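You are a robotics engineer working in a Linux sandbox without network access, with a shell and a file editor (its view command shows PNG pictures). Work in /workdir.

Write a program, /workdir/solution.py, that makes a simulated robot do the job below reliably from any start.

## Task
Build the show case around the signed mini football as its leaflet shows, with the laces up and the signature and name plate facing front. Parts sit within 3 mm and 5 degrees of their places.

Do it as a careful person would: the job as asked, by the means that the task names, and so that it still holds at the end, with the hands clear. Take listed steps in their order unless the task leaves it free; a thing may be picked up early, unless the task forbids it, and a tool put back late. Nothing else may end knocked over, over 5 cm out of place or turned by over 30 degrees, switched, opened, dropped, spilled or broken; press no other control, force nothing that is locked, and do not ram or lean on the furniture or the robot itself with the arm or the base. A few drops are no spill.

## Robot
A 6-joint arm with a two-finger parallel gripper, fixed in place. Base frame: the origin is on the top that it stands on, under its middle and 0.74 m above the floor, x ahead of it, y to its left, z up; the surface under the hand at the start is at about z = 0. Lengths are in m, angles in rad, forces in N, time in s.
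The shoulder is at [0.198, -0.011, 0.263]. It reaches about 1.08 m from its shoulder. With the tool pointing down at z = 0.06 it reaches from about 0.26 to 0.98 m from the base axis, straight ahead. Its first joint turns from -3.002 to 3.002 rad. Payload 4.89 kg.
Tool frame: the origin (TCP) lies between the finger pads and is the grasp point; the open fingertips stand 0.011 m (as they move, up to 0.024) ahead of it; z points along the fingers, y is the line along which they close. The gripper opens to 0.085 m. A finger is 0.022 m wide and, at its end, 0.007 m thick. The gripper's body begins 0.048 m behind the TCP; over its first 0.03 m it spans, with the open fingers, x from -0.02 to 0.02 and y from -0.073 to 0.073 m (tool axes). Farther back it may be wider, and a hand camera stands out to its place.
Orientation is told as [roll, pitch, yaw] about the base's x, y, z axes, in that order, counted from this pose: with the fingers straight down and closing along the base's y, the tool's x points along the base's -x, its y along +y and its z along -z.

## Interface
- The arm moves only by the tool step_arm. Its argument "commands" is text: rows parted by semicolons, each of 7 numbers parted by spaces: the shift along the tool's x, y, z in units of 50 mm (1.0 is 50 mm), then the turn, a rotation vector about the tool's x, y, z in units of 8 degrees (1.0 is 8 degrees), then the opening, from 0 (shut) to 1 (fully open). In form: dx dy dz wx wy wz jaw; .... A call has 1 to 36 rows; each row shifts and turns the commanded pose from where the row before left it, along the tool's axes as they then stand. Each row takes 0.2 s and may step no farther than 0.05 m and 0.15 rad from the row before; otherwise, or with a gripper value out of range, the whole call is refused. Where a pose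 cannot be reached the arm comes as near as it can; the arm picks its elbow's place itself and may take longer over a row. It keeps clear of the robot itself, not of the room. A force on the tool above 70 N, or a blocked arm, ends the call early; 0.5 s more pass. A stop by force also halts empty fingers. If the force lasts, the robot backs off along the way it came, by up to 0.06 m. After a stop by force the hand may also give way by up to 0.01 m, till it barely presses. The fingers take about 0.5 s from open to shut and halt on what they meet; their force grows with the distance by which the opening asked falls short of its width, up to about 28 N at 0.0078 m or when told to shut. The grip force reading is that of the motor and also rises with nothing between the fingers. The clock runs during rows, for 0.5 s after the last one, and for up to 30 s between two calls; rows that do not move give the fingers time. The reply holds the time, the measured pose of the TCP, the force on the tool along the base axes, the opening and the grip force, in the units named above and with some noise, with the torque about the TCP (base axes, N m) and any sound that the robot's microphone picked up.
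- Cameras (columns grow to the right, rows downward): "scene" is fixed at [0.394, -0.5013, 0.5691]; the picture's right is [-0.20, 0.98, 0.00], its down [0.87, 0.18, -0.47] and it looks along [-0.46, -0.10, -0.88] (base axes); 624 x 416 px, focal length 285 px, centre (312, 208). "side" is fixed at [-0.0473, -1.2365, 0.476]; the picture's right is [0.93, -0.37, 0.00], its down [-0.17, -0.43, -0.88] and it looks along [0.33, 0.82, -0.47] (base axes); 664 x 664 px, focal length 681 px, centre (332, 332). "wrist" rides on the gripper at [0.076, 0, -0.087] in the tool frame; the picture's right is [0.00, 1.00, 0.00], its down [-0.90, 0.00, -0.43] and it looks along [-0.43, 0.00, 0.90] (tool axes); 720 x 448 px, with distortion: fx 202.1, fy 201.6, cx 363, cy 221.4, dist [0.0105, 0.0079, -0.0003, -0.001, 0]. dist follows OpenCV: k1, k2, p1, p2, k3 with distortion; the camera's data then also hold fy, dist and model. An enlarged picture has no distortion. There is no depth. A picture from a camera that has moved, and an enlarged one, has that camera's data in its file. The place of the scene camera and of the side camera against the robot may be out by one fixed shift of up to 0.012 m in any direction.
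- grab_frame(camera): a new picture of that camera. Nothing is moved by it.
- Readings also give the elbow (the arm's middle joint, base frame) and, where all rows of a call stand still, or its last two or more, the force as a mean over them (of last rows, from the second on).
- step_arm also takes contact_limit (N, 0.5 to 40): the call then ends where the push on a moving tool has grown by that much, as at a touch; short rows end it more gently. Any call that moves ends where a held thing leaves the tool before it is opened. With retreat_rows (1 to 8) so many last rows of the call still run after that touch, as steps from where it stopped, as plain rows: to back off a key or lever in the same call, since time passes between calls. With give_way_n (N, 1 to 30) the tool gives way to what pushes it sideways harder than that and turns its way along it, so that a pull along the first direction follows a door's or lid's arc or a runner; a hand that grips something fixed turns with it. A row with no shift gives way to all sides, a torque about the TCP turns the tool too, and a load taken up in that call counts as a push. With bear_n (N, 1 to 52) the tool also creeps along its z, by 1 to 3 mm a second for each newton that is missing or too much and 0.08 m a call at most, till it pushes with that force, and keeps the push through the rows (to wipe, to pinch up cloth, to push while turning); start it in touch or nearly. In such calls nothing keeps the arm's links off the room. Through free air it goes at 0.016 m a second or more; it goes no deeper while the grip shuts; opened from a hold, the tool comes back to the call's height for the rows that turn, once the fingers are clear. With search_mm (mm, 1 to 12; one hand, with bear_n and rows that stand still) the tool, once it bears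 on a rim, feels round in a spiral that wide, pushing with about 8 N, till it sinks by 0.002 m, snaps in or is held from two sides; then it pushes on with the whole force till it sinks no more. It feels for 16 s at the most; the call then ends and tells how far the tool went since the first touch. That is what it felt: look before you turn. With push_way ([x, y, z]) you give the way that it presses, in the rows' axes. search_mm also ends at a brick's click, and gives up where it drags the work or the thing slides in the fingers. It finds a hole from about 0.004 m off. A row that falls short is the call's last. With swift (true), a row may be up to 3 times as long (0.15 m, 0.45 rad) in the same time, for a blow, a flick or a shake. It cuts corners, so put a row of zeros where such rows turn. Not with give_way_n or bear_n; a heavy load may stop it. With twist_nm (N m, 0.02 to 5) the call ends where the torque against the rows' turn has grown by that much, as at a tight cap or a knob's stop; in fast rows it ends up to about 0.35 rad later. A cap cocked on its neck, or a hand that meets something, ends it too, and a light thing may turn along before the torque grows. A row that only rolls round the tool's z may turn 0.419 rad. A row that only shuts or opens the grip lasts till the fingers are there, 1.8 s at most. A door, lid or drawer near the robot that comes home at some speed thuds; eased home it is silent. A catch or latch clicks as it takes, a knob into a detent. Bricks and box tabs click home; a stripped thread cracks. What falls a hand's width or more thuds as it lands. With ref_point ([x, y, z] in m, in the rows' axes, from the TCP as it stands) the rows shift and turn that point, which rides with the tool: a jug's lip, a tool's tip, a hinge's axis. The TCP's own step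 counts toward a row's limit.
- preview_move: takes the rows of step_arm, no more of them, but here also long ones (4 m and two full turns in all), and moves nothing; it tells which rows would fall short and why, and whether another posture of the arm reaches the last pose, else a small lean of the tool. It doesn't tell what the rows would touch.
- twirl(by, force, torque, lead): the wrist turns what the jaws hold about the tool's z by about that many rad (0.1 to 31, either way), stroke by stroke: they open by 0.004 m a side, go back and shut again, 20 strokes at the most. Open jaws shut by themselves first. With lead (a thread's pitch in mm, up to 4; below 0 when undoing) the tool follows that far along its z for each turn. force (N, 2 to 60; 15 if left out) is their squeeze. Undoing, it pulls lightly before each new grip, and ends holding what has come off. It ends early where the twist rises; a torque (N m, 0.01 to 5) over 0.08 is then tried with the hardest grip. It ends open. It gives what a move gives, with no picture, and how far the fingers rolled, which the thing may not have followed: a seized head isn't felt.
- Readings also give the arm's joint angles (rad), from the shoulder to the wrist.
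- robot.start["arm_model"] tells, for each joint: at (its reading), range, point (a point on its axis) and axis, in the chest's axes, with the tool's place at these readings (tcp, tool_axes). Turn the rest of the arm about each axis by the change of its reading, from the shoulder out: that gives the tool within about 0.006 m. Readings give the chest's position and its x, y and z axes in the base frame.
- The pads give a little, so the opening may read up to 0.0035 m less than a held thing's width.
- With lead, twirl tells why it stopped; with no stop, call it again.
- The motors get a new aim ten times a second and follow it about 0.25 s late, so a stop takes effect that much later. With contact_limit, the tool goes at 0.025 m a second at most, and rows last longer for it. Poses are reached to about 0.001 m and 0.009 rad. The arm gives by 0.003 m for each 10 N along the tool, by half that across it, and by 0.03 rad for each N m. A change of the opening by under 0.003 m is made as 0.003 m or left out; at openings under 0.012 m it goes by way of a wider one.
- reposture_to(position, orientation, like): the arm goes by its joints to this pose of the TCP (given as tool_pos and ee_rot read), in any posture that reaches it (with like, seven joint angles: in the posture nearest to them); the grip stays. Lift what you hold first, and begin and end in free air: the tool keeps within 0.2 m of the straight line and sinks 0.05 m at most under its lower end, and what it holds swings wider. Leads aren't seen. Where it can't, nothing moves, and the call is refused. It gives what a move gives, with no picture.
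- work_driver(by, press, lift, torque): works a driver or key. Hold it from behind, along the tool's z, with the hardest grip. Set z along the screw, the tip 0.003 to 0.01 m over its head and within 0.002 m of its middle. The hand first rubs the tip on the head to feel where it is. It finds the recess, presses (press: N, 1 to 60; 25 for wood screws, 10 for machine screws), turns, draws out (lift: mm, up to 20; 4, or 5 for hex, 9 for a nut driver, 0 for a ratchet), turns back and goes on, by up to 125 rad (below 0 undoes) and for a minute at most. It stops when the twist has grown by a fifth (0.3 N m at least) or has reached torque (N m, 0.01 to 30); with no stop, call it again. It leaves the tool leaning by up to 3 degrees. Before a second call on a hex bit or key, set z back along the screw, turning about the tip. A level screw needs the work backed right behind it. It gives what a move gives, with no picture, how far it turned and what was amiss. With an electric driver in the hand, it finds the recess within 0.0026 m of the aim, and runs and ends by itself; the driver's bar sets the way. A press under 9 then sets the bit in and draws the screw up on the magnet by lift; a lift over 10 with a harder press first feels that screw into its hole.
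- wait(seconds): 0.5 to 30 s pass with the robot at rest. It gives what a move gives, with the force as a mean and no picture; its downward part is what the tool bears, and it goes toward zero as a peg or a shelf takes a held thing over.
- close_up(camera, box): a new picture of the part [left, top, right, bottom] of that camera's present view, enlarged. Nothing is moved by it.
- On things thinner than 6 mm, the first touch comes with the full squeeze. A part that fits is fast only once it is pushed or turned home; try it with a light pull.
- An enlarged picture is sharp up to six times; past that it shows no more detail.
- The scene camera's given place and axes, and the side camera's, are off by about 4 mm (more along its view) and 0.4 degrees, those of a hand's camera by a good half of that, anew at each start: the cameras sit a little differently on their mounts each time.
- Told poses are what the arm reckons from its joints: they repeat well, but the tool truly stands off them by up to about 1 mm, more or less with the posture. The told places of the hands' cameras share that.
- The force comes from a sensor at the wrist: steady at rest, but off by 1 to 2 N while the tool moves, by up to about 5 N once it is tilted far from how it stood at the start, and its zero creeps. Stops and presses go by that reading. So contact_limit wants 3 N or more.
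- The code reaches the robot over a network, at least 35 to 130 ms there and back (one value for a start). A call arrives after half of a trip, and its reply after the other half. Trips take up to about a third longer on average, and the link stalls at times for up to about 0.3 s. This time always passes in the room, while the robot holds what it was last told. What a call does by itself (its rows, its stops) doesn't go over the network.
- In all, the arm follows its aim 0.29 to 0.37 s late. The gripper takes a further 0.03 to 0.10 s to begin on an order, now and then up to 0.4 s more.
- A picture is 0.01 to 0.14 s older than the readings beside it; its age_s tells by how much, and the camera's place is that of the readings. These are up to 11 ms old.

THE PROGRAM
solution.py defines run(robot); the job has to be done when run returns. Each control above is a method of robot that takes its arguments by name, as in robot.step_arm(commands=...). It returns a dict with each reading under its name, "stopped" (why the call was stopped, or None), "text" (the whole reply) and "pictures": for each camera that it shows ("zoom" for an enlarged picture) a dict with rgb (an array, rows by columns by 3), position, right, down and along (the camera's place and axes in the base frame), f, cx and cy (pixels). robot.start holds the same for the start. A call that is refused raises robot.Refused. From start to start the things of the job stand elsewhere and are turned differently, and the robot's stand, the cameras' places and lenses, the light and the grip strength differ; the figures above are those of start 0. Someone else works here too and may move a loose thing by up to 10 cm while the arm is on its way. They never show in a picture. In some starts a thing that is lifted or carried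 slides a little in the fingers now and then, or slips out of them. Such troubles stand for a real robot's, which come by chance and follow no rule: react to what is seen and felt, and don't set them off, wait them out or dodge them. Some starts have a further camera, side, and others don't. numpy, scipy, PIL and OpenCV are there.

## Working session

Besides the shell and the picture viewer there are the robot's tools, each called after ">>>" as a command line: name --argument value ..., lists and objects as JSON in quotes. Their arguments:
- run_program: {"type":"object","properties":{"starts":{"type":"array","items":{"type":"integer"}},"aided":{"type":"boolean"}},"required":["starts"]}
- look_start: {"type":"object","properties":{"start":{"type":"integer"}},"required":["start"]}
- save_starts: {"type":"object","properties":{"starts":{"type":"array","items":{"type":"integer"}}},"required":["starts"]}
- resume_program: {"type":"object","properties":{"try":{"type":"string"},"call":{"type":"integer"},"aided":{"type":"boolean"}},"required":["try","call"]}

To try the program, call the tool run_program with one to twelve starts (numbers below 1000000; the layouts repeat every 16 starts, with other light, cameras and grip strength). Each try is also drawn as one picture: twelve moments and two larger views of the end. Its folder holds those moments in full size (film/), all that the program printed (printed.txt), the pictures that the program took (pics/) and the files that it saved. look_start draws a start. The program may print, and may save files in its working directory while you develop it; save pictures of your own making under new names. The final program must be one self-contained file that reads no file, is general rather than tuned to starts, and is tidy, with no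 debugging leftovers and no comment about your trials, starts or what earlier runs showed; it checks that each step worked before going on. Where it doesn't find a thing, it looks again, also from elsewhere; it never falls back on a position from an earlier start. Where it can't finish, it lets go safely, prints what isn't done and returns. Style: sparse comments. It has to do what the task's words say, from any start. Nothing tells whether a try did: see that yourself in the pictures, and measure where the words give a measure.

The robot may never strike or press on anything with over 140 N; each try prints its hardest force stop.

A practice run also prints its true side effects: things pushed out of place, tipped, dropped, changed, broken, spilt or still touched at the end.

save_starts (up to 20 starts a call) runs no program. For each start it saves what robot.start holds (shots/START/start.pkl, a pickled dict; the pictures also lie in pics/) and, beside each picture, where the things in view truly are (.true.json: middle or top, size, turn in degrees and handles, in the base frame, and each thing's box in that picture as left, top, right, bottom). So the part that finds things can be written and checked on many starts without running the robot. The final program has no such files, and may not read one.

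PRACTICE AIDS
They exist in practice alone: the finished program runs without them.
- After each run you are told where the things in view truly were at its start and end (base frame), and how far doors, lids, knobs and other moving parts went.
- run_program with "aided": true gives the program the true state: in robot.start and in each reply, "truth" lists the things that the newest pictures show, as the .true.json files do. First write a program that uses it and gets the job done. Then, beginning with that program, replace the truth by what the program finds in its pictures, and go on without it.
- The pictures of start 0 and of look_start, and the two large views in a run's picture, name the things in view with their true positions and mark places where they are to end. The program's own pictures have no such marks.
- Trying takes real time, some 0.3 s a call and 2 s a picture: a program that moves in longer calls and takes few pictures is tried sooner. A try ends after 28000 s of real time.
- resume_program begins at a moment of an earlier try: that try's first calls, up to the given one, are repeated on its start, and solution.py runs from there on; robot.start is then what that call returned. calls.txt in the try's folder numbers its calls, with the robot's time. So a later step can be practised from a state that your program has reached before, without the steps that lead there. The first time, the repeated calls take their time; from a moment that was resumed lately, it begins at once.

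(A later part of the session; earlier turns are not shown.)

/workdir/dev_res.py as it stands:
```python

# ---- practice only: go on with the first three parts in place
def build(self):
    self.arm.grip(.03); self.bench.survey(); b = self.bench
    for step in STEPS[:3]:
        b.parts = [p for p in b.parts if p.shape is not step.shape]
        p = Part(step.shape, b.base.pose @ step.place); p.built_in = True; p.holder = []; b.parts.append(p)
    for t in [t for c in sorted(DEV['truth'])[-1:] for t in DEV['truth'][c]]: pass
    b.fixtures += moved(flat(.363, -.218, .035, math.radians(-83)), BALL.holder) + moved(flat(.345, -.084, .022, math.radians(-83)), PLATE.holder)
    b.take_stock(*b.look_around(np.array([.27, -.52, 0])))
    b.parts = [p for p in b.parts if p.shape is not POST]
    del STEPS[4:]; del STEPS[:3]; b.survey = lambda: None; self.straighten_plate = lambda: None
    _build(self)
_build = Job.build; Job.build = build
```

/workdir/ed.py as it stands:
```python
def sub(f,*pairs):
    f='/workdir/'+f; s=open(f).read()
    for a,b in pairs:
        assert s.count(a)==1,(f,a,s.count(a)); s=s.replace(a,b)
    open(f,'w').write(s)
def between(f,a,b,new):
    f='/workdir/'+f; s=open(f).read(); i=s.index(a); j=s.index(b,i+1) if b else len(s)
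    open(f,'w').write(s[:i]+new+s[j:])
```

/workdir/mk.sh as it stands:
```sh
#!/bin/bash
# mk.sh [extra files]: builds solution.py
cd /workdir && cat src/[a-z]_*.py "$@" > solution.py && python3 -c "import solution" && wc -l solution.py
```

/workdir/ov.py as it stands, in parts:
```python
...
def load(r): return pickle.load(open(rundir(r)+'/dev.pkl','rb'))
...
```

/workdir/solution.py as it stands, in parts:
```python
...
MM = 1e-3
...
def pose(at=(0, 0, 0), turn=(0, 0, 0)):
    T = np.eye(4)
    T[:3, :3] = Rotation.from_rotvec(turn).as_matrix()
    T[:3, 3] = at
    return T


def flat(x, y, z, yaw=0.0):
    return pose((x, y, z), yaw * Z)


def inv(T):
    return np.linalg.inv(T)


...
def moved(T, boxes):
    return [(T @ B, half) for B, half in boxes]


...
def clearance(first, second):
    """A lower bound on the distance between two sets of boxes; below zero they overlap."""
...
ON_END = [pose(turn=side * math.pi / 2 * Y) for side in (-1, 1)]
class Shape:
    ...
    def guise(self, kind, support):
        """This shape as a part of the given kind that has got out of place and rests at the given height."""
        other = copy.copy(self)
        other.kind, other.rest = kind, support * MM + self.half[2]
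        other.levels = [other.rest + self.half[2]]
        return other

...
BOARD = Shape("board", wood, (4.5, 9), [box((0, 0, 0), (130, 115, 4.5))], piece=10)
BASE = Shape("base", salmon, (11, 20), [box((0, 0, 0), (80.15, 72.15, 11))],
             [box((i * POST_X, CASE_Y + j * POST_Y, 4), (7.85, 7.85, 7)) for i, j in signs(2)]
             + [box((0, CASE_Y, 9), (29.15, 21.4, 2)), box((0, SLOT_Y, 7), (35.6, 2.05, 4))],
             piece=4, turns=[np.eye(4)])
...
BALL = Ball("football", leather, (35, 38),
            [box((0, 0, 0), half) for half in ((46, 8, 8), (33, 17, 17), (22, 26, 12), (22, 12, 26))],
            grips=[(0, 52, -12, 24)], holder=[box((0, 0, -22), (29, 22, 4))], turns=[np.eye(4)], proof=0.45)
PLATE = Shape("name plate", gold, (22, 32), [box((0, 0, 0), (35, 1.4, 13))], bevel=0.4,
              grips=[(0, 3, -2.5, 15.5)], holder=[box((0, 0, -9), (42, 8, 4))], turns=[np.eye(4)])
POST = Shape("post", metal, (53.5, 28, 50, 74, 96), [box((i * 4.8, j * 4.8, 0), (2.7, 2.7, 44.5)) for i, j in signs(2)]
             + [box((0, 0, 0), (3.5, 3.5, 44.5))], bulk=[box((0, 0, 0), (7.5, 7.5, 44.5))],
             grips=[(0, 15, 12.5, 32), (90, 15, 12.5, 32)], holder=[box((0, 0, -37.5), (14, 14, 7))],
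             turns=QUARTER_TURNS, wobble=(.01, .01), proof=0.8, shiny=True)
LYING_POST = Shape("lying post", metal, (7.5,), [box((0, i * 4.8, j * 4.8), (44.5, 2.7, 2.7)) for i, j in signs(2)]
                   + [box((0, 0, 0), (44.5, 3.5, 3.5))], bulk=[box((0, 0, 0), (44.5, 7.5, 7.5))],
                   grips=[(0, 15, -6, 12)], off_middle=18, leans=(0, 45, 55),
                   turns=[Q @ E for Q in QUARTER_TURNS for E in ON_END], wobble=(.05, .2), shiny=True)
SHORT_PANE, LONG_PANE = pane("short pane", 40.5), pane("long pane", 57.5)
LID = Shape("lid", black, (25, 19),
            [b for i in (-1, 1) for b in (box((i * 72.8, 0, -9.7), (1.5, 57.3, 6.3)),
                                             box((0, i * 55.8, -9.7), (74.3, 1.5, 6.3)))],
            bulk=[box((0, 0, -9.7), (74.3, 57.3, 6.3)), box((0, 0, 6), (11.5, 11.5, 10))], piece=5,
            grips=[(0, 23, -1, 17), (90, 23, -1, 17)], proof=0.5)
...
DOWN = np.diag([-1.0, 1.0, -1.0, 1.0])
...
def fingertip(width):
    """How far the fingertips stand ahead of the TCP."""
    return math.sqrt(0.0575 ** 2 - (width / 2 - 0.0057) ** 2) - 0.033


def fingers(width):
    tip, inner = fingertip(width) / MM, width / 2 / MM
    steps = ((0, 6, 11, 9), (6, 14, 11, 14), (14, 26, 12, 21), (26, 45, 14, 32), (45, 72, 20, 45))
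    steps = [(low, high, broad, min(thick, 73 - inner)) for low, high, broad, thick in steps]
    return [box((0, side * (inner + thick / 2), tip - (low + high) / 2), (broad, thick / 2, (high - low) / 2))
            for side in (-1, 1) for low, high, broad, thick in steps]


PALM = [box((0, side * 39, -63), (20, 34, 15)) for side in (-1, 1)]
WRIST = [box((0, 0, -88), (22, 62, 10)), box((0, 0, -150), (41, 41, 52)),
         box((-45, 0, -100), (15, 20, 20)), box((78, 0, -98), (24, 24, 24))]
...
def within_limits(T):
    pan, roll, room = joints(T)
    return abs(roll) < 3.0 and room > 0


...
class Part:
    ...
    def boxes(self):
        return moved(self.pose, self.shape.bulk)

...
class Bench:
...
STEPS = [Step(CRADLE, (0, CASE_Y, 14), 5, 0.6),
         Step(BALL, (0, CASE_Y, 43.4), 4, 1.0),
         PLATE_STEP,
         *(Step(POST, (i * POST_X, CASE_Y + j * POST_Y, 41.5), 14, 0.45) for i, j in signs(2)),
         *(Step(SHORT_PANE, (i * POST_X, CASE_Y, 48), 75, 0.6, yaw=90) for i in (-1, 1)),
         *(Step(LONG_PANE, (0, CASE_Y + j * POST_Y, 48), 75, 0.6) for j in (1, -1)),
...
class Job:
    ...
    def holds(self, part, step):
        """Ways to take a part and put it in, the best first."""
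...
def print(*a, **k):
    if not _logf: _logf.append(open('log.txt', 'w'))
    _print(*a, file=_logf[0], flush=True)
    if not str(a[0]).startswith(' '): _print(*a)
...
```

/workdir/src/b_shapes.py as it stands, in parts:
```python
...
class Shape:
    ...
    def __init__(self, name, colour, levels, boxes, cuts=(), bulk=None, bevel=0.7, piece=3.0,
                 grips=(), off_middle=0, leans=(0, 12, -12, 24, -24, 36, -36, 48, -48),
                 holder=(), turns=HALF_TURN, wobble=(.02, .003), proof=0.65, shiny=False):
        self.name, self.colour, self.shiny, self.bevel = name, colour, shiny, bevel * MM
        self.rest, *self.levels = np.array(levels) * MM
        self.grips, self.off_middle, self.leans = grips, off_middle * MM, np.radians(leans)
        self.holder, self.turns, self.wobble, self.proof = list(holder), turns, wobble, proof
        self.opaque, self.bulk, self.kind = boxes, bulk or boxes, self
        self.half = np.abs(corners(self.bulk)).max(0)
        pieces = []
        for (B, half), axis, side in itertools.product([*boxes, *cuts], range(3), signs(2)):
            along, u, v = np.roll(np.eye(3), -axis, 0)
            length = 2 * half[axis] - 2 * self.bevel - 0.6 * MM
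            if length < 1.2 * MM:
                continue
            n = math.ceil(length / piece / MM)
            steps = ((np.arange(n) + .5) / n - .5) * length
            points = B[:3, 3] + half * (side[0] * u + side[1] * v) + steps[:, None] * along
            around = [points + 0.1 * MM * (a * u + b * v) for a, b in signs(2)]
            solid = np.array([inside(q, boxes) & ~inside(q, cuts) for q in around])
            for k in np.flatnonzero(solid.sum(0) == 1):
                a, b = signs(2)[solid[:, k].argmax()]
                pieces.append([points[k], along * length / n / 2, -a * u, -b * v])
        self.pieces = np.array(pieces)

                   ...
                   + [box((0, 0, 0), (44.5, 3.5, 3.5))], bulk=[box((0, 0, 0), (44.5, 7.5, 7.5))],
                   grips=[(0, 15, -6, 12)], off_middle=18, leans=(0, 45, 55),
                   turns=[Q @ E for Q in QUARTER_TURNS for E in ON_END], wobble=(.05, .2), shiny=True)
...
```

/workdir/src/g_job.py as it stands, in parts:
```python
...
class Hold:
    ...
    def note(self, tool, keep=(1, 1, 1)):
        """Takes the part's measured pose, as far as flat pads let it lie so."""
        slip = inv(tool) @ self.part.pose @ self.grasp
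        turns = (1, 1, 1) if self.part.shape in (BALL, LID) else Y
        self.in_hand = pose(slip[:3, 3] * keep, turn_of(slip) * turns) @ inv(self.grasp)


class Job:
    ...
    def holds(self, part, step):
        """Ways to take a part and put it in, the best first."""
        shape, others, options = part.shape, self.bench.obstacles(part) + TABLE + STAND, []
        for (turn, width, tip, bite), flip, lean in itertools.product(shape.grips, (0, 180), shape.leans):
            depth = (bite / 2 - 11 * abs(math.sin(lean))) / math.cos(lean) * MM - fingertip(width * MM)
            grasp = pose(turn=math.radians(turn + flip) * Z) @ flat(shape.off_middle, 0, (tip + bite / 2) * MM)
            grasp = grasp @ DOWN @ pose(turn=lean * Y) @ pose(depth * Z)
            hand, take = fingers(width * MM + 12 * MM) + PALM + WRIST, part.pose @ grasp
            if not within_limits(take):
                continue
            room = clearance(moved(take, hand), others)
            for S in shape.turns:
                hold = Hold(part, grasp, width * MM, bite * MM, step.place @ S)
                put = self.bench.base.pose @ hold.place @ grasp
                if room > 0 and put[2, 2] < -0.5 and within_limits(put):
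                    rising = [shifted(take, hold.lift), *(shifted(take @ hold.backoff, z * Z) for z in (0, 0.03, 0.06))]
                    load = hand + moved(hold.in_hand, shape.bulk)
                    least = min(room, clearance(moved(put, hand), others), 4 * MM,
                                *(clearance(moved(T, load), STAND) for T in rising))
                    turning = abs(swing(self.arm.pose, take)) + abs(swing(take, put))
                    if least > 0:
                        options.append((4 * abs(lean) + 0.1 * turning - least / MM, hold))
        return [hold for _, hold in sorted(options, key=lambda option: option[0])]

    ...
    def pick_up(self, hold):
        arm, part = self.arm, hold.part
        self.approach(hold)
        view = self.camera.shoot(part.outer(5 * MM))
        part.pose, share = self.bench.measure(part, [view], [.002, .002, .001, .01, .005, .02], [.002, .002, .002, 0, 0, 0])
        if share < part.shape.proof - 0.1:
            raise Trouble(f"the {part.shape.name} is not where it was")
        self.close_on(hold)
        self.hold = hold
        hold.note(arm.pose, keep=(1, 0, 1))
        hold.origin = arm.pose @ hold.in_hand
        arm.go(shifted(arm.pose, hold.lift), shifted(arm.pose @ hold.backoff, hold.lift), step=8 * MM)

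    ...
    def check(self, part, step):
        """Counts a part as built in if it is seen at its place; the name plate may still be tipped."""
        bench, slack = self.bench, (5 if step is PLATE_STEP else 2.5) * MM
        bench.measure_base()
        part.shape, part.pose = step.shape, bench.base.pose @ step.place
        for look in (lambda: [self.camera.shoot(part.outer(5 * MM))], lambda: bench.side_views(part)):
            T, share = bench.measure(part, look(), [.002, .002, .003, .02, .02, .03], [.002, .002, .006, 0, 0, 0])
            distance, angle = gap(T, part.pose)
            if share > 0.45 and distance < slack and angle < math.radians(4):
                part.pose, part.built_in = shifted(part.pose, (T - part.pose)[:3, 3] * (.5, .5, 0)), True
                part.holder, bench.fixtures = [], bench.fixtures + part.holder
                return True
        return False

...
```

```bash
cd /workdir && ./lg 032_start39 160 | grep -v "lying post \[\|pane \[" | head -30; cat > t_lay.py <<'E'
from solution import *
import types
b=Bench.__new__(Bench); b.parts=[]; b.fixtures=[]; b.mistaken=[]
b.base=Part(BASE,flat(.264,-.412,.011,math.radians(-9))); b.base.built_in=True; b.parts.append(b.base)
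b.boards=moved(flat(.275,-.645,.0045,math.pi/2),BOARD.bulk)+moved(flat(.275,-.155,.0045,math.pi/2),BOARD.bulk)
for s in STEPS[:3] if len(STEPS)>3 else []:
    p=Part(s.shape,b.base.pose@s.place); p.holder=[]; b.parts.append(p)
for x,s in ((.363,LONG_PANE),(.305,SHORT_PANE),(.247,LONG_PANE),(.189,SHORT_PANE)): b.parts.append(Part(s,flat(x,-.583,.046,math.pi/2)))
b.parts.append(Part(LID,flat(.225,-.107,.025,math.radians(-83))))
part=Part(LYING_POST.guise(POST,9),flat(.3006,-.525,.0174,math.radians(21.9))); b.parts.append(part)
shape=part.shape
for flip in (0,180):
  for off in (18,0):
    for lean in np.radians([0,20,-20]):
        (turn, width, tip, bite)=shape.grips[0]
        depth = (bite / 2 - 11 * abs(math.sin(lean))) / math.cos(lean) * MM - fingertip(width * MM)
        grasp = pose(turn=math.radians(turn + flip) * Z) @ flat(off*MM, 0, (tip + bite / 2) * MM)@ DOWN @ pose(turn=lean * Y) @ pose(depth * Z)
        hand, take = fingers(width * MM + 12 * MM) + PALM + WRIST, part.pose @ grasp
        print(flip,off,round(math.degrees(lean)),within_limits(take),[(p.shape.name,round(clearance(moved(take,hand),p.boxes()+p.holder)*1e3,1)) for p in b.parts[:-1] if clearance(moved(take,hand),p.boxes()+p.holder)<.003],round(clearance(moved(take,hand),b.boards)*1e3,1))
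E
./mk.sh >/dev/null; python3 t_lay.py
```

```text
 grip c1 30.0 -> 30.1 0.1 [0.1 0.1 0.3] tool [228.9 -497.8 245.9] [-0.4 0. 0.2] t 283.6
 search0 c10 base [(0.69, 262, -414), (0.11, 249, -493)]
 fit0 c13 calibrate base 0.82 by [0.1 0.8 4. ] [-0.5 -0.1 0.1] -> [262.5 -413.1 15. ] [-0.5 -0.1 -9.5] ERR [-1.5 -1.1 4. ] yaw -9.0 tilt 0
 fit1 c16 calibrate base 0.93 by [2.4 -0.5 3.5] [-0.4 -0.2 0. ] -> [264.8 -414. 14.5] [-0.4 -0.2 -9.4] ERR [0.8 -2. 3.5] yaw -9.0 tilt 0
 fit2 c19 calibrate base 0.92 by [0.1 0.5 3.7] [-0.2 -0.5 -0. ] -> [264.9 -413.5 14.7] [-0.2 -0.5 -9.5] ERR [0.9 -1.5 3.7] yaw -9.0 tilt 0
 fit3 c23 calibrate base 0.92 by [0.8 2.5 2.8] [-0. -0.1 0. ] -> [266.1 -411.2 13.8] [-0. -0.1 -9.5] ERR [2.1 0.8 2.8] yaw -9.0 tilt 0
 fit4 c26 calibrate base 0.86 by [-1.5 0.7 4. ] [0.3 0.1 0.1] -> [264.7 -410.2 15. ] [0.3 0.1 -9.4] ERR [0.7 1.8 4. ] yaw -9.0 tilt 0
 fit5 c29 calibrate base 0.75 by [-2.1 -1.5 3.3] [-0.1 -0.1 -0.1] -> [262.4 -411.3 14.3] [-0.1 -0.1 -9.4] ERR [-1.6 0.7 3.3] yaw -9.0 tilt 0
 search1 c29 board [(0.59, 275, -645), (0.55, 283, -152), (0.07, 300, -282), (0.05, 406, -141)]
 search2 c35 cradle [(0.02, 190, 53), (0.02, 154, 58)]
 search3 c35 football [(0.16, 266, -399), (0.02, 445, -997), (0.02, 341, 146), (0.01, 472, -991)]
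 search4 c35 lid [(0.34, 225, -107), (0.17, 164, 30), (0.14, 335, -88), (0.14, 69, -137), (0.13, 279, -396), (0.08, -61, -179), (0.07, 445, 152)]
 search7 c35 post [(0.44, 225, -748), (0.37, 326, -748), (0.28, 140, -127), (0.26, 139, -146), (0.26, 13, -165), (0.25, 140, 75), (0.25, 138, 99)]
 search8 c35 name plate [(0.42, 199, -576), (0.26, 258, -597), (0.22, 254, -471), (0.15, 415, 69), (0.1, 347, 49), (0.1, 470, 122), (0.09, 324, 110)]
 search11 c41 post [(0.25, 345, -680), (0.25, 274, -535), (0.23, 365, -655), (0.23, 386, -638), (0.21, 363, -534), (0.2, 292, -525), (0.19, 190, -551)]
 fit6 c47 inspect lying post 0.93 by [-0.2 -0. 0.7] [-0.7 -0. 0.1] -> [300.2 -525.3 17.2] [-0.7 -0. 21.9] ERR [0.2 -0.3 0.2] yaw -68.0 tilt 90
 fit7 c53 inspect lying post 0.95 by [0.2 0. -0.4] [0.1 0. 0. ] -> [300.4 -525.2 16.9] [-0.6 0. 21.9] ERR [0.4 -0.2 -0.1] yaw -68.0 tilt 90
trying again: no way to grip the lying post
 search17 c59 post [(0.29, 277, -534), (0.24, 436, -418), (0.23, 263, -532), (0.2, 363, -534), (0.18, 300, -534), (0.18, 452, -448), (0.17, 305, -543)]
 fit8 c65 inspect lying post 0.89 by [0.1 -1. 0.4] [-0.6 -0. 0.1] -> [300.6 -525.2 16.9] [-0.6 -0. 21.9] ERR [0.6 -0.2 -0.1] yaw -68.0 tilt 90
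 fit9 c71 inspect lying post 0.89 by [0. 0.1 0.2] [0. 0. 0.] -> [300.6 -525.1 17. ] [-0.6 0. 21.9] ERR [0.6 -0.1 0. ] yaw -68.0 tilt 90
trying again: no way to grip the lying post
 search23 c77 post [(0.28, 437, -418), (0.26, 277, -536), (0.22, 263, -533), (0.2, 373, -533), (0.16, 305, -543), (0.16, 292, -534), (0.15, 241, -533)]
 fit10 c83 inspect lying post 0.90 by [0.1 -0.6 0.6] [-0.6 0. 0.2] -> [300.5 -525.1 17.1] [-0.6 0. 21.9] ERR [0.5 -0.1 0.1] yaw -68.0 tilt 90
 fit11 c89 inspect lying post 0.88 by [-0.1 0.1 -0.2] [-0. -0. -0.] -> [300.4 -525.1 16.9] [-0.6 -0. 21.9] ERR [0.4 -0.1 -0.1] yaw -68.0 tilt 90
trying again: no way to grip the lying post
 search29 c95 post [(0.29, 278, -534), (0.23, 439, -426), (0.2, 266, -538), (0.19, 369, -533), (0.17, 292, -535), (0.17, 305, -543), (0.15, 457, -446)]
 fit12 c101 inspect lying post 0.90 by [-0.1 -0.6 0.5] [-0.5 -0. 0.2] -> [300.5 -525. 17. ] [-0.5 -0. 21.9] ERR [0.5 -0. 0. ] yaw -68.0 tilt 90
 fit13 c107 inspect lying post 0.89 by [-0.1 -0.2 -0.1] [-0.1 0. 0. ] -> [300.5 -525.2 17. ] [-0.6 0. 21.9] ERR [0.5 -0.2 -0. ] yaw -68.0 tilt 90
trying again: no way to grip the lying post
0 18 0 True [('base', np.float64(-4.1)), ('name plate', np.float64(2.0)), ('long pane', np.float64(0.9)), ('short pane', np.float64(-0.9))] 2.9
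0 18 20 True [('base', np.float64(-4.5)), ('long pane', np.float64(-17.3)), ('short pane', np.float64(-0.6))] 2.9
0 18 -20 True [('base', np.float64(-0.5)), ('name plate', np.float64(2.0)), ('short pane', np.float64(-23.7)), ('short pane', np.float64(-4.8))] 2.9
0 0 0 True [('name plate', np.float64(2.0)), ('short pane', np.float64(-18.9))] 2.9
0 0 20 True [('base', np.float64(2.7)), ('name plate', np.float64(2.0)), ('long pane', np.float64(-6.6)), ('short pane', np.float64(-9.7))] 2.9
0 0 -20 True [('short pane', np.float64(-22.7)), ('short pane', np.float64(-10.2))] 2.9
180 18 0 True [('short pane', np.float64(-20.8))] 2.9
180 18 20 True [('short pane', np.float64(-6.0)), ('long pane', np.float64(-6.6))] 2.9
180 18 -20 True [('name plate', np.float64(2.4)), ('short pane', np.float64(-21.9))] 2.9
180 0 0 True [('name plate', np.float64(2.0)), ('short pane', np.float64(-18.9))] 2.9
180 0 20 True [('short pane', np.float64(-22.7))] 2.9
180 0 -20 True [('base', np.float64(2.7)), ('name plate', np.float64(2.0)), ('long pane', np.float64(-6.6)), ('short pane', np.float64(-9.7))] 2.9
```

```bash
cd /workdir && python3 - <<'E'
from ed import *
sub('src/g_job.py',
('for (turn, width, tip, bite), flip, lean in itertools.product(shape.grips, (0, 180), shape.leans):','for (turn, width, tip, bite), flip, off, lean in itertools.product(shape.grips, (0, 180), shape.off_middle, shape.leans):'),
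('flat(shape.off_middle, 0,','flat(off, 0,'))
sub('src/b_shapes.py',('off_middle=18, leans=(0, 45, 55)','off_middle=(18, 34, 0), leans=(0, 12, -12, 24, -24, 45, 55)'),
('off_middle=0, leans','off_middle=(0,), leans'),('off_middle * MM','np.array(off_middle) * MM'))
E
sed -i 's/for off in (18,0):/for off in (34,):/; s/\[0,20,-20\]/[0,12,-12,24,-24]/' t_lay.py; ./mk.sh >/dev/null; python3 t_lay.py | sed 's/np.float64//g'
```

```text
0 34 0 True [('base', (-7.1)), ('long pane', (-11.0))] 2.9
0 34 12 True [('base', (-7.1)), ('long pane', (-23.9))] 2.9
0 34 -12 True [('base', (-7.1)), ('long pane', (-2.6)), ('short pane', (0.6))] 2.9
0 34 24 True [('base', (-7.1)), ('long pane', (-25.5))] 2.9
0 34 -24 True [('base', (-6.4)), ('name plate', (2.7)), ('short pane', (-12.0)), ('long pane', (-5.0)), ('short pane', (1.8))] 2.9
180 34 0 True [('short pane', (-5.9)), ('long pane', (-5.5))] 2.9
180 34 12 True [('short pane', (2.5)), ('long pane', (-6.6))] 2.9
180 34 -12 True [('short pane', (-18.8)), ('long pane', (-5.0))] 2.9
180 34 24 True [('long pane', (-18.1))] 2.9
180 34 -24 True [('long pane', (-0.5)), ('short pane', (-29.5)), ('long pane', (-3.8))] 2.9
```

```bash
cd /workdir && cat > t_lay.py <<'E'
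import pickle,types
from solution import *
for run in ('028_start14','028_start39','028_start41'):
    D=pickle.load(open(f'runs/{run}/dev.pkl','rb'))
    for d in D.get('drops',[]):
        if d['shape']!='post': continue
        c=d['views'][-1]['id']; tr={}
        for k in sorted(D['truth']):
            if k<=c and len(D['truth'][k])>0:
                names={t['name'] for t in D['truth'][k]}
                if k==c or len(D['truth'][k])>=12: tr=D['truth'][k]
        b=Bench.__new__(Bench); b.parts=[]; b.fixtures=[]; b.mistaken=[]; lying=[]
        b.boards=moved(flat(.275,-.645,.0045,math.pi/2),BOARD.bulk)+moved(flat(.275,-.155,.0045,math.pi/2),BOARD.bulk)
        for t in tr:
            if 'centre' not in t: continue
            T=flat(*t['centre'],math.radians(t['yaw'])); n=t['name']
            s=BASE if 'base' in n else BALL if 'football' in n else LONG_PANE if 'long' in n else SHORT_PANE if 'short' in n else POST if 'post' in n else PLATE if 'plate' in n else LID if 'lid' in n else None
            if s is POST and t.get('tilt',0)>80: lying.append((t,len(b.parts))); s=LYING_POST.guise(POST,t['centre'][2]*1e3-7.5); T=T@flat(0,0,0,math.pi/2)
            if s: b.parts.append(Part(s,T))
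            if s is BASE: b.base=b.parts[-1]
        print(run,c,[(np.round(np.array(t['centre'])*1e3).astype(int).tolist(),t['yaw'],t.get('tilt')) for t in tr if 'post' in t['name'] and t.get('tilt',0)>3])
        if not hasattr(b,'base'): continue
        j=Job.__new__(Job); j.bench=b; j.arm=types.SimpleNamespace(pose=flat(.25,-.5,.25)@DOWN)
        for t,i in lying:
            det=copy.copy(STEPS[3]); det.place=inv(b.base.pose)@flat(.33,-.16,.0165)@ON_END[0]
            print('    ',t['centre'],[len(j.holds(b.parts[i],s)) for s in STEPS[3:7]],len(j.holds(b.parts[i],det)))
E
python3 t_lay.py
```

```text
028_start39 193 []
028_start39 216 [([202, -422, 30], -147.0, 90)]
     [0.202, -0.422, 0.03] [0, 0, 0, 0] 2Traceback (most recent call last):
  File "/workdir/t_lay.py", line 16, in <module>
    T=flat(*t['centre'],math.radians(t['yaw'])); n=t['name']
                                     ~^^^^^^^
KeyError: 'yaw'
```

```bash
cd /workdir && sed -i "s/if 'centre' not in t: continue/if 'centre' not in t or 'yaw' not in t: continue/" t_lay.py && python3 t_lay.py
```

```text
028_start39 193 []
028_start39 216 [([202, -422, 30], -147.0, 90)]
     [0.202, -0.422, 0.03] [0, 0, 0, 0] 2
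028_start39 239 [([202, -422, 30], -147.0, 90)]
     [0.202, -0.422, 0.03] [0, 0, 0, 0] 2
028_start39 279 [([202, -422, 30], -147.0, 90), ([324, -607, 17], 98.0, 90)]
     [0.202, -0.422, 0.03] [0, 0, 0, 0] 2
     [0.324, -0.607, 0.017] [0, 0, 0, 0] 0
028_start41 185 [([328, -811, 52], -87.0, 44), ([330, -852, 54], -87.0, 7)]
028_start41 225 [([181, -758, 17], 11.0, 90), ([328, -811, 52], -87.0, 44), ([330, -852, 54], -87.0, 7)]
     [0.181, -0.758, 0.017] [0, 0, 0, 0] 13
028_start41 304 [([175, -758, 17], 10.0, 90), ([227, -725, 17], -178.0, 90), ([328, -811, 52], -87.0, 44), ([330, -852, 54], -87.0, 7)]
     [0.175, -0.758, 0.017] [17, 16, 20, 20] 23
     [0.227, -0.725, 0.017] [4, 3, 4, 4] 1
```

```bash
cd /workdir && sed -i 's/\[.27, -.52, 0\]/[.22, -.45, 0]/; s/^    b.parts = \[p for p in b.parts if p.shape is not POST\]//' dev_res.py && ./mk.sh dev_hook.py dev_res.py; sed -n 213,218p runs/028_start39/calls.txt
```

```text
1447 solution.py
213 287.4 s close_up
214 287.6 s preview_move
215 289.3 s step_arm
216 289.4 s close_up
217 289.5 s preview_move
218 291.8 s step_arm
```

>>> resume_program --try "028_start39" --call 215 --aided true

```text
start 39: the program ran to its end; ended at 718 s after 329 calls; force stops 0; side effects: none; picture: runs/033_start39/film.png
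truly, at the start (base frame, m): show case base middle [0.264, -0.412, 0.011], turned -9.0 degrees; ball cradle middle [0.05, -0.53, 0.008], turned 160.0 degrees; signed mini football middle [0.363, -0.218, 0.035], turned -83.0 degrees; grooved post middle [0.225, -0.685, 0.054], turned -90.0 degrees; grooved post middle [0.225, -0.747, 0.054], turned -90.0 degrees; grooved post middle [0.325, -0.685, 0.054], turned -90.0 degrees; grooved post middle [0.325, -0.747, 0.054], turned -90.0 degrees; long clear pane middle [0.363, -0.583, 0.046], turned -90.0 degrees; short clear pane middle [0.189, -0.583, 0.046], turned -90.0 degrees; short clear pane middle [0.305, -0.583, 0.046], turned -90.0 degrees; long clear pane middle [0.247, -0.583, 0.046], turned -90.0 degrees; show case lid middle [0.225, -0.107, 0.025], turned -83.0 degrees; name plate middle [0.345, -0.084, 0.022], turned -83.0 degrees; pane board middle [0.275, -0.645, 0.012], turned -90.0 degrees
truly, at the end (base frame, m): show case base middle [0.264, -0.412, 0.011], turned -9.0 degrees; ball cradle middle [0.266, -0.402, 0.025], turned 171.0 degrees; signed mini football middle [0.268, -0.403, 0.054], turned -10.0 degrees; grooved post middle [0.209, -0.533, 0.054], turned -85.0 degrees; grooved post middle [0.225, -0.747, 0.054], turned -90.0 degrees; grooved post middle [0.197, -0.436, 0.053], turned 171.0 degrees; grooved post middle [0.325, -0.747, 0.054], turned -90.0 degrees; long clear pane middle [0.363, -0.583, 0.046], turned -90.0 degrees; short clear pane middle [0.189, -0.583, 0.046], turned -90.0 degrees; short clear pane middle [0.305, -0.583, 0.046], turned -90.0 degrees; long clear pane middle [0.247, -0.583, 0.046], turned -90.0 degrees; show case lid middle [0.225, -0.107, 0.025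], turned -83.0 degrees; name plate middle [0.254, -0.472, 0.027], turned -9.0 degrees; pane board middle [0.275, -0.645, 0.012], turned -90.0 degrees; red t-shirt middle [0.403, -0.941, 0.032], its own corners (two of the hem, then the upper outer ends) [[0.324, -0.945, 0.001], [0.396, -0.937, 0.001], [0.452, -1.039, 0.001], [0.348, -0.864, 0.001]], the middle of its top edge [0.487, -0.964, 0.005], 20% lying open; leaflet middle [0.531, -0.357, 0.133], turned -89.0 degrees
the show case is built
```

```bash
cd /workdir && ./lg 033_start39 200 | grep -v "search\|calibrate" | tail -50
```

```text
 feel c120 to 48.3 -> True went 6.3 [(-0.2, -0.4, 0.7), (-0.2, -0.7, 1.9), (-0.3, -0.2, 3.9)] rel [0.1 0.8 14.6] [-0. 0.3 0.1]
 fit35 c121 measure_held lying post 0.98 by [0. 0.3 0.1] [-0. 0. -0.] -> [205.1 -681.9 31.2] [-0. 0.3 -179.9] ERR [0.1 0.1 0.2] yaw -90.0 tilt 90 slid -0.1 0 [0.98 0.98 0.98]
 fit38 c123 measure_held lying post 0.99 by [-0. -0.1 -0. ] [-0. 0.3 -0. ] -> [205.2 -681.3 69.2] [-0. 0.3 -180. ] ERR [0.2 -0.3 0.2] yaw -90.0 tilt 90 slid -0.2 0 [0.99 0.99 1. ]
 settle True 5 calls, off [-0.12 0.09 0.07] max 0.17 tilt [1. 1.8 0.8]
 feel c135 to 48.2 -> True went 6.8 [(0.1, -0.8, 1.2), (0.2, -1.0, 2.1), (0.8, -0.4, 5.4)] rel [0.3 -0.6 14.2] [0.1 0. 0.1]
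 fit41 c136 measure_held lying post 0.99 by [0. -0. 0.5] [-0. 0. 0.] -> [204.9 -680.1 31.2] [0.1 0. -179.9] ERR [-0.1 -0.1 0.2] yaw -90.0 tilt 90 slid -0.5 0 [0.99 0.99 0.96]
 fit44 c138 measure_held lying post 0.99 by [-0.1 0.1 -0.6] [-0. 0.5 -0. ] -> [204.5 -679.4 68.5] [-0.2 0.4 -179.9] ERR [-0.5 -0.4 0.5] yaw -90.0 tilt 90 slid 0.3 0 [0.99 0.99 0.99]
 settle True 3 calls, off [0.03 0.13 0.33] max 0.23 tilt [2. -3.6 2.1]
 feel c148 to 48.3 -> True went 6.9 [(-0.5, -0.9, 1.1), (-0.5, -0.8, 0.8), (-0.5, -0.2, 3.3)] rel [1.4 -0.3 14.7] [0.1 0.1 -0. ]
 fit47 c149 measure_held lying post 0.99 by [0.1 0.3 0.4] [-0. 0. 0.] -> [203.7 -680.8 31.5] [0.1 0.1 -180. ] ERR [-0.3 -0.8 0.5] yaw -90.0 tilt 90 slid -0.4 0 [0.99 0.99 0.99]
 fit50 c151 measure_held lying post 1.00 by [-0.1 -0.4 -0.3] [0. 0.2 -0. ] -> [203.4 -680.5 69.3] [0.1 0. 179.9] ERR [0.4 -0.5 1.3] yaw -90.0 tilt 90 slid 0.1 0 [1. 1. 0.99]
 settle True 5 calls, off [-0.11 0.14 -0.19] max 0.27 tilt [2. 0.8 2.1]
 feel c164 to 48.2 -> True went 7.0 [(-0.3, -1.1, 2.2), (-0.4, -0.5, 3.2), (-0.6, -0.1, 5.5)] rel [-2.1 0.6 14. ] [0.1 0.4 -0. ]
 fit53 c165 measure_held lying post 0.96 by [-0.1 0.1 0.5] [-0. 0. 0.] -> [207.3 -681.5 31.1] [0.1 0.4 -180. ] ERR [0.3 -0.5 1.1] yaw -90.0 tilt 91 slid -0.5 0 [0.96 0.96 0.99]
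 fit56 c167 measure_held lying post 0.97 by [0.1 -0.2 -0.2] [0. 0.2 -0. ] -> [207.1 -680.6 68.6] [0.1 0.3 179.9] ERR [0.1 0.4 0.6] yaw -90.0 tilt 90 slid 0.1 0 [0.97 0.97 0.98]
 settle True 5 calls, off [0.04 0.1 0.21] max 0.18 tilt [-2. 1.5 -1.8]
 feel c180 to 48.0 -> True went 7.6 [(-0.2, -0.9, 0.6), (-0.1, -0.8, 3.0), (-0.6, -0.3, 4.9)] rel [1.9 -0.3 13.8] [0. 0.4 0.2]
 fit59 c181 measure_held lying post 0.98 by [0.1 0.2 0.5] [-0. 0. 0.] -> [203.1 -680.6 30.8] [-0. 0.4 -179.8] ERR [0.1 -0.6 0.8] yaw -90.0 tilt 91 slid -0.5 0 [0.98 0.98 0.99]
 fit62 c183 measure_held lying post 1.00 by [0. -0.2 -0.7] [-0. 0.3 -0. ] -> [202.8 -680.1 68. ] [-0.1 0.4 -179.9] ERR [-0.2 -0.1 -0. ] yaw -90.0 tilt 91 slid 0.5 0 [1. 1. 0.98]
 settle True 0 calls, off [-0.11 -0.14 -0.86] max 0.25 tilt [-2. -4.4 -1.7]
 feel c191 to 48.2 -> True went 6.6 [(0.4, -1.0, 0.5), (0.6, -1.2, 3.2), (0.5, -0.5, 5.5)] rel [-2.5 -0. 13.9] [-0.1 0.3 0.2]
 fit65 c192 measure_held lying post 0.95 by [0. 0.4 0.5] [-0. 0. 0.] -> [207.7 -681.1 30.8] [-0.1 0.3 -179.8] ERR [0.7 -0.1 0.8] yaw -90.0 tilt 91 slid -0.5 0 [0.95 0.98 0.99]
 feel c223 to 36.7 -> True went 38.2 [(0.0, -0.6, 1.3), (0.2, -1.0, 1.9), (0.3, 0.3, 5.7)] rel [-3.6 1.1 14. ] [-0. 0.2 0.2]
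 grip c224 24.7 -> 25.3 0.0 [0. -0.8 1. ] tool [171.1 -681.9 49.6] [0. 10.1 -179.8] t 599.0
 fit68 c231 inspect lying post 0.79 by [0.5 0.2 -2.5] [2.6 12.4 2.2] -> [207.1 -681.3 28.3] [2.5 12.7 -177.6] ERR [1.1 -0.3 -0.7] yaw -90.0 tilt 108
 fit69 c238 pick_up lying post 0.76 by [-0.4 -0.1 -1. ] [0. 0.1 -1.6] -> [207.7 -681.3 27.4] [2.2 12.8 -179.2] ERR [1.7 -0.3 -1.6] yaw -90.0 tilt 108
 grip c240 0.0 -> 15.2 22.2 [0.4 0.5 0.8] tool [255.3 -678.8 58.3] [-2.3 32.1 -0.8] t 622.0
 fit71 c243 measure_held lying post 0.93 by [0.1 -0.6 -1.5] [-0. 0.1 0. ] -> [197.1 -436.3 106.1] [-98.6 89.9 -17.8] ERR [0.1 -3.3 0.1] yaw 171.0 tilt 176 slid 1.3 1 [0.83 0.93 0.93]
 fit73 c244 measure_base base 0.92 by [-0. 0.5 0.3] [-0. 0. 0.1] -> [264.4 -411.5 11.3] [-0.2 -0.1 -9.3] ERR [0.4 0.5 0.3] yaw -9.0 tilt 0
 settle True 3 calls, off [0.03 -0.2 0.01] max 0.22 tilt [2.5 -2.8 -1.2]
 feel c255 to 119.2 -> False went 9.7 [(2.7, 0.0, 0.9), (3.4, -0.2, 0.4), (3.0, 0.3, 0.6)] rel [-11.3 -0.1 -0. ] [-0. 0.2 0.1]
 feel c263 to 105.2 -> True went 7.9 [(2.7, 0.5, 1.0), (3.2, -0.2, 3.6), (3.0, -0.2, 7.3)] rel [-3.5 0.2 -0.4] [-0. 0.3 0.1]
 fit74 c264 measure_held lying post 0.93 by [-0.1 0.3 -0.3] [-0. 0. -0.] -> [197.4 -436.4 56. ] [179.8 89.4 -99.4] ERR [-0.6 -3.4 -0. ] yaw 171.0 tilt 175 slid 0.3 0 [0.93 0.95 0.94]
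 fit77 c266 measure_held lying post 0.87 by [-0. 0.1 0.4] [-0. 0.1 -0. ] -> [197.8 -436.2 105.6] [178.9 89.7 -100.3] ERR [-0.2 -3.2 0.6] yaw 171.0 tilt 175 slid -0.4 0 [0.87 0.89 0.91]
 fit80 c267 measure_base base 0.89 by [0.1 -0.1 0.1] [0. -0. -0.] -> [264.5 -411.6 11.4] [-0.2 -0.1 -9.3] ERR [0.5 0.4 0.4] yaw -9.0 tilt 0
 settle True 4 calls, off [0.13 -0. 0.12] max 0.15 tilt [-0.8 -0.1 1.9]
 feel c280 to 119.3 -> False went 10.0 [(2.9, 0.4, 0.5), (3.2, -0.1, 1.1), (3.2, 0.1, 1.3)] rel [-11.1 -0.3 0.1] [0. -0. -0.1]
 feel c286 to 105.3 -> True went 7.8 [(3.2, 0.4, 1.3), (2.9, 0.6, 1.1), (2.9, 2.0, 4.8)] rel [-3.3 -0.6 -0.1] [0.1 -0. 0. ]
 fit81 c287 measure_held lying post 0.92 by [-0.1 -0.4 -0.1] [-0. 0. -0.] -> [197.7 -436.1 56.1] [-150.1 89.8 -69.5] ERR [-0.3 -3.1 0.1] yaw 170.0 tilt 175 slid 0.1 0 [0.92 0.88 0.89]
 fit84 c289 measure_held lying post 0.95 by [0.1 0.4 0. ] [-0. -0.2 -0. ] -> [197. -435.5 107. ] [-163.1 89.6 -82.6] ERR [-0. -2.5 1. ] yaw 170.0 tilt 176 slid -0.0 0 [0.95 0.95 0.95]
 fit87 c290 measure_base base 0.90 by [-0.2 0.2 0.1] [0. 0. 0.] -> [264.4 -411.3 11.5] [-0.2 -0.1 -9.3] ERR [0.4 0.7 0.5] yaw -9.0 tilt 0
 settle True 6 calls, off [-0.17 -0.18 0.79] max 0.27 tilt [2.1 -0.6 2.5]
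 feel c305 to 119.4 -> False went 10.8 [(3.1, 0.4, 0.8), (2.7, 0.1, 1.0), (2.9, 0.1, 0.7)] rel [-11. -0.2 -0.8] [0.1 0.1 0. ]
 feel c314 to 105.4 -> True went 8.8 [(3.0, -0.4, 1.3), (3.2, -0.5, 3.7), (2.4, -0.8, 9.3)] rel [-2.3 -0.3 -1. ] [-0. 0.4 0. ]
 grip c315 24.7 -> 24.3 0.2 [2.8 -0.7 1.3] tool [200.8 -417. 109.6] [0.2 -45.7 -99.4] t 706.8
 fit88 c317 measure_base base 0.85 by [0. -0.4 0.2] [0. -0. -0.1] -> [264.3 -411.7 11.7] [-0.2 -0.1 -9.4] ERR [0.3 0.3 0.7] yaw -9.0 tilt 0
 fit89 c318 check post 0.92 by [0.3 -2.9 -2.1] [0.2 0.2 0. ] -> [197.1 -439.1 51.1] [-0.1 0.1 -9.3] ERR [0.1 -3.1 -1.9] yaw 171.0 tilt 180
 fit90 c324 check post 0.90 by [0.2 -0.5 0.1] [-0.1 0. -0.9] -> [197.4 -436.7 53.3] [-0.3 -0.1 -10.2] ERR [0.4 -0.7 0.3] yaw 171.0 tilt 180
the show case is built
 mount [1. -0.7 3.5] [0.1 0.2 0. ] gains [0.8 0.83 0.92] calls 325
```

```bash
cd /workdir && python3 - <<'E'
from ed import *
sub('src/g_job.py',
('''                part.holder, bench.fixtures = [], bench.fixtures + part.holder
''','''                part.holder = []
'''),
('''        self.hold = hold
        hold.note(''','''        self.hold = hold
        self.bench.fixtures += part.holder
        hold.note('''))
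E
./mk.sh dev_hook.py; cat sm.py
```

```text
1434 solution.py
from data import *
PL={}
for s in STEPS: PL.setdefault(s.shape,[]).append(s.place)
for d in sorted(glob.glob('/workdir/runs/'+sys.argv[1]),key=lambda d:(d.split('_start')[0],int(d.split('start')[1]))):
    out=[]; 
    for l in open(d+'/log.txt'):
        w=l.replace('[',' ').replace(']',' ').split()
        if not w: continue
        if w[0].startswith('fit') and w[2]=='take': name=''.join(x[0] for x in w[3:w.index('by')-1]) if w[w.index('by')-2]=='pane' else w[w.index('by')-2][:4]
        if w[0]=='grip' and w[2]=='0.0': out.append(' '+name)
        if w[0]=='settle': out.append('.')
        if 'measure_held' in l and 'slid' in l:
            i=w.index('by'); v=[float(x) for x in w[i+1:i+7]]; sl=float(w[w.index('slid')+1])
            if abs(sl)>1.8 or abs(v[4])>1.5: out.append(f"({sl:.0f}"+(f"/{v[4]:.0f}d" if abs(v[4])>1.5 else '')+')')
        if 'STOP' in l: out.append(f"[OUT z{float(w[-1])*1e3:.0f}]" if 'left the tool' in l else '[stop]')
        if l.startswith('trying again') and 'left the tool' not in l: out.append('<'+l[14:].strip()[:40]+'>')
        if l.startswith(('stopped','Traceback')): out.append(' !!'+l.strip()[:60])
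    D=pickle.load(open(d+'/dev.pkl','rb')); E=[]
    for t in D.get('end',[]):
        if t['name'] in NAMES and not any(u['name']==t['name'] and math.dist(u['centre'],t['centre'])<.005 for u in E): E.append(t)
    res=''
    b=[t for t in E if NAMES[t['name']] is BASE]
    if b:
        B=flat(*b[0]['centre'],math.radians(b[0]['yaw'])); worst=[]
        for t in E:
            sh=NAMES[t['name']]
            if sh in PL:
                per=360/len(sh.turns) if sh not in (BALL,PLATE) else 360
                e=min((np.linalg.norm((B@P)[:3,3]-t['centre'])*1e3,abs((t['yaw']-math.degrees(yaw_of(B@P))+per/2)%per-per/2)) for P in PL[sh])
                worst.append((max(e[0]/3,e[1]/5,t.get('tilt',0)/5),sh.name,e,t.get('tilt',0)))
        w=max(worst); res=f"n={len(worst)} worst {w[1]} {w[2][0]:.1f}mm {w[2][1]:.0f}deg tilt {w[3]}"+(' FAIL' if w[0]>1 else '')
    print(os.path.basename(d),D['calls'],res,'\n   ',''.join(out))
```

>>> run_program --starts '[46]' --aided true

```text
start 46: the program ran to its end; ended at 759 s after 696 calls; force stops 0; side effects: none; picture: runs/034_start46/film.png
truly, at the start (base frame, m): show case base middle [0.233, -0.51, 0.011], turned -94.0 degrees; ball cradle middle [0.099, -0.348, 0.008], turned 55.0 degrees; signed mini football middle [0.347, -0.33, 0.035], turned -90.0 degrees; grooved post middle [0.225, -0.785, 0.054], turned -90.0 degrees; grooved post middle [0.225, -0.847, 0.054], turned -90.0 degrees; grooved post middle [0.325, -0.785, 0.054], turned -90.0 degrees; grooved post middle [0.325, -0.847, 0.054], turned -90.0 degrees; long clear pane middle [0.363, -0.683, 0.046], turned -90.0 degrees; short clear pane middle [0.189, -0.683, 0.046], turned -90.0 degrees; short clear pane middle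 [0.305, -0.683, 0.046], turned -90.0 degrees; long clear pane middle [0.247, -0.683, 0.046], turned -90.0 degrees; show case lid middle [0.223, -0.203, 0.025], turned -90.0 degrees; name plate middle [0.345, -0.195, 0.022], turned -90.0 degrees; football board middle [0.275, -0.255, 0.009], turned -90.0 degrees
truly, at the end (base frame, m): show case base middle [0.233, -0.51, 0.011], turned -94.0 degrees; ball cradle middle [0.243, -0.511, 0.025], turned 86.0 degrees; signed mini football middle [0.243, -0.511, 0.054], turned -94.0 degrees; grooved post middle [0.203, -0.445, 0.053], turned -94.0 degrees; grooved post middle [0.194, -0.569, 0.053], turned -95.0 degrees; grooved post middle [0.293, -0.452, 0.053], turned -94.0 degrees; grooved post middle [0.283, -0.576, 0.053], turned -94.0 degrees; long clear pane middle [0.198, -0.508, 0.059], turned -94.0 degrees; short clear pane middle [0.248, -0.449, 0.059], turned -4.0 degrees; short clear pane middle [0.239, -0.573, 0.059], turned -4.0 degrees; long clear pane middle [0.288, -0.513, 0.059], turned -94.0 degrees; show case lid middle [0.244, -0.511, 0.105], turned -94.0 degrees; name plate middle [0.173, -0.505, 0.027], turned -94.0 degrees; pane board middle [0.275, -0.745, 0.012], turned -90.0 degrees; leaflet middle [0.542, -0.399, 0.133], turned -91.0 degrees; football board middle [0.275, -0.255, 0.009], turned -90.0 degrees
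trying again: the arm did not get there (stopped in row 12: the held thing left the tool; the commanded pose is now the measured one)
the show case is built
```

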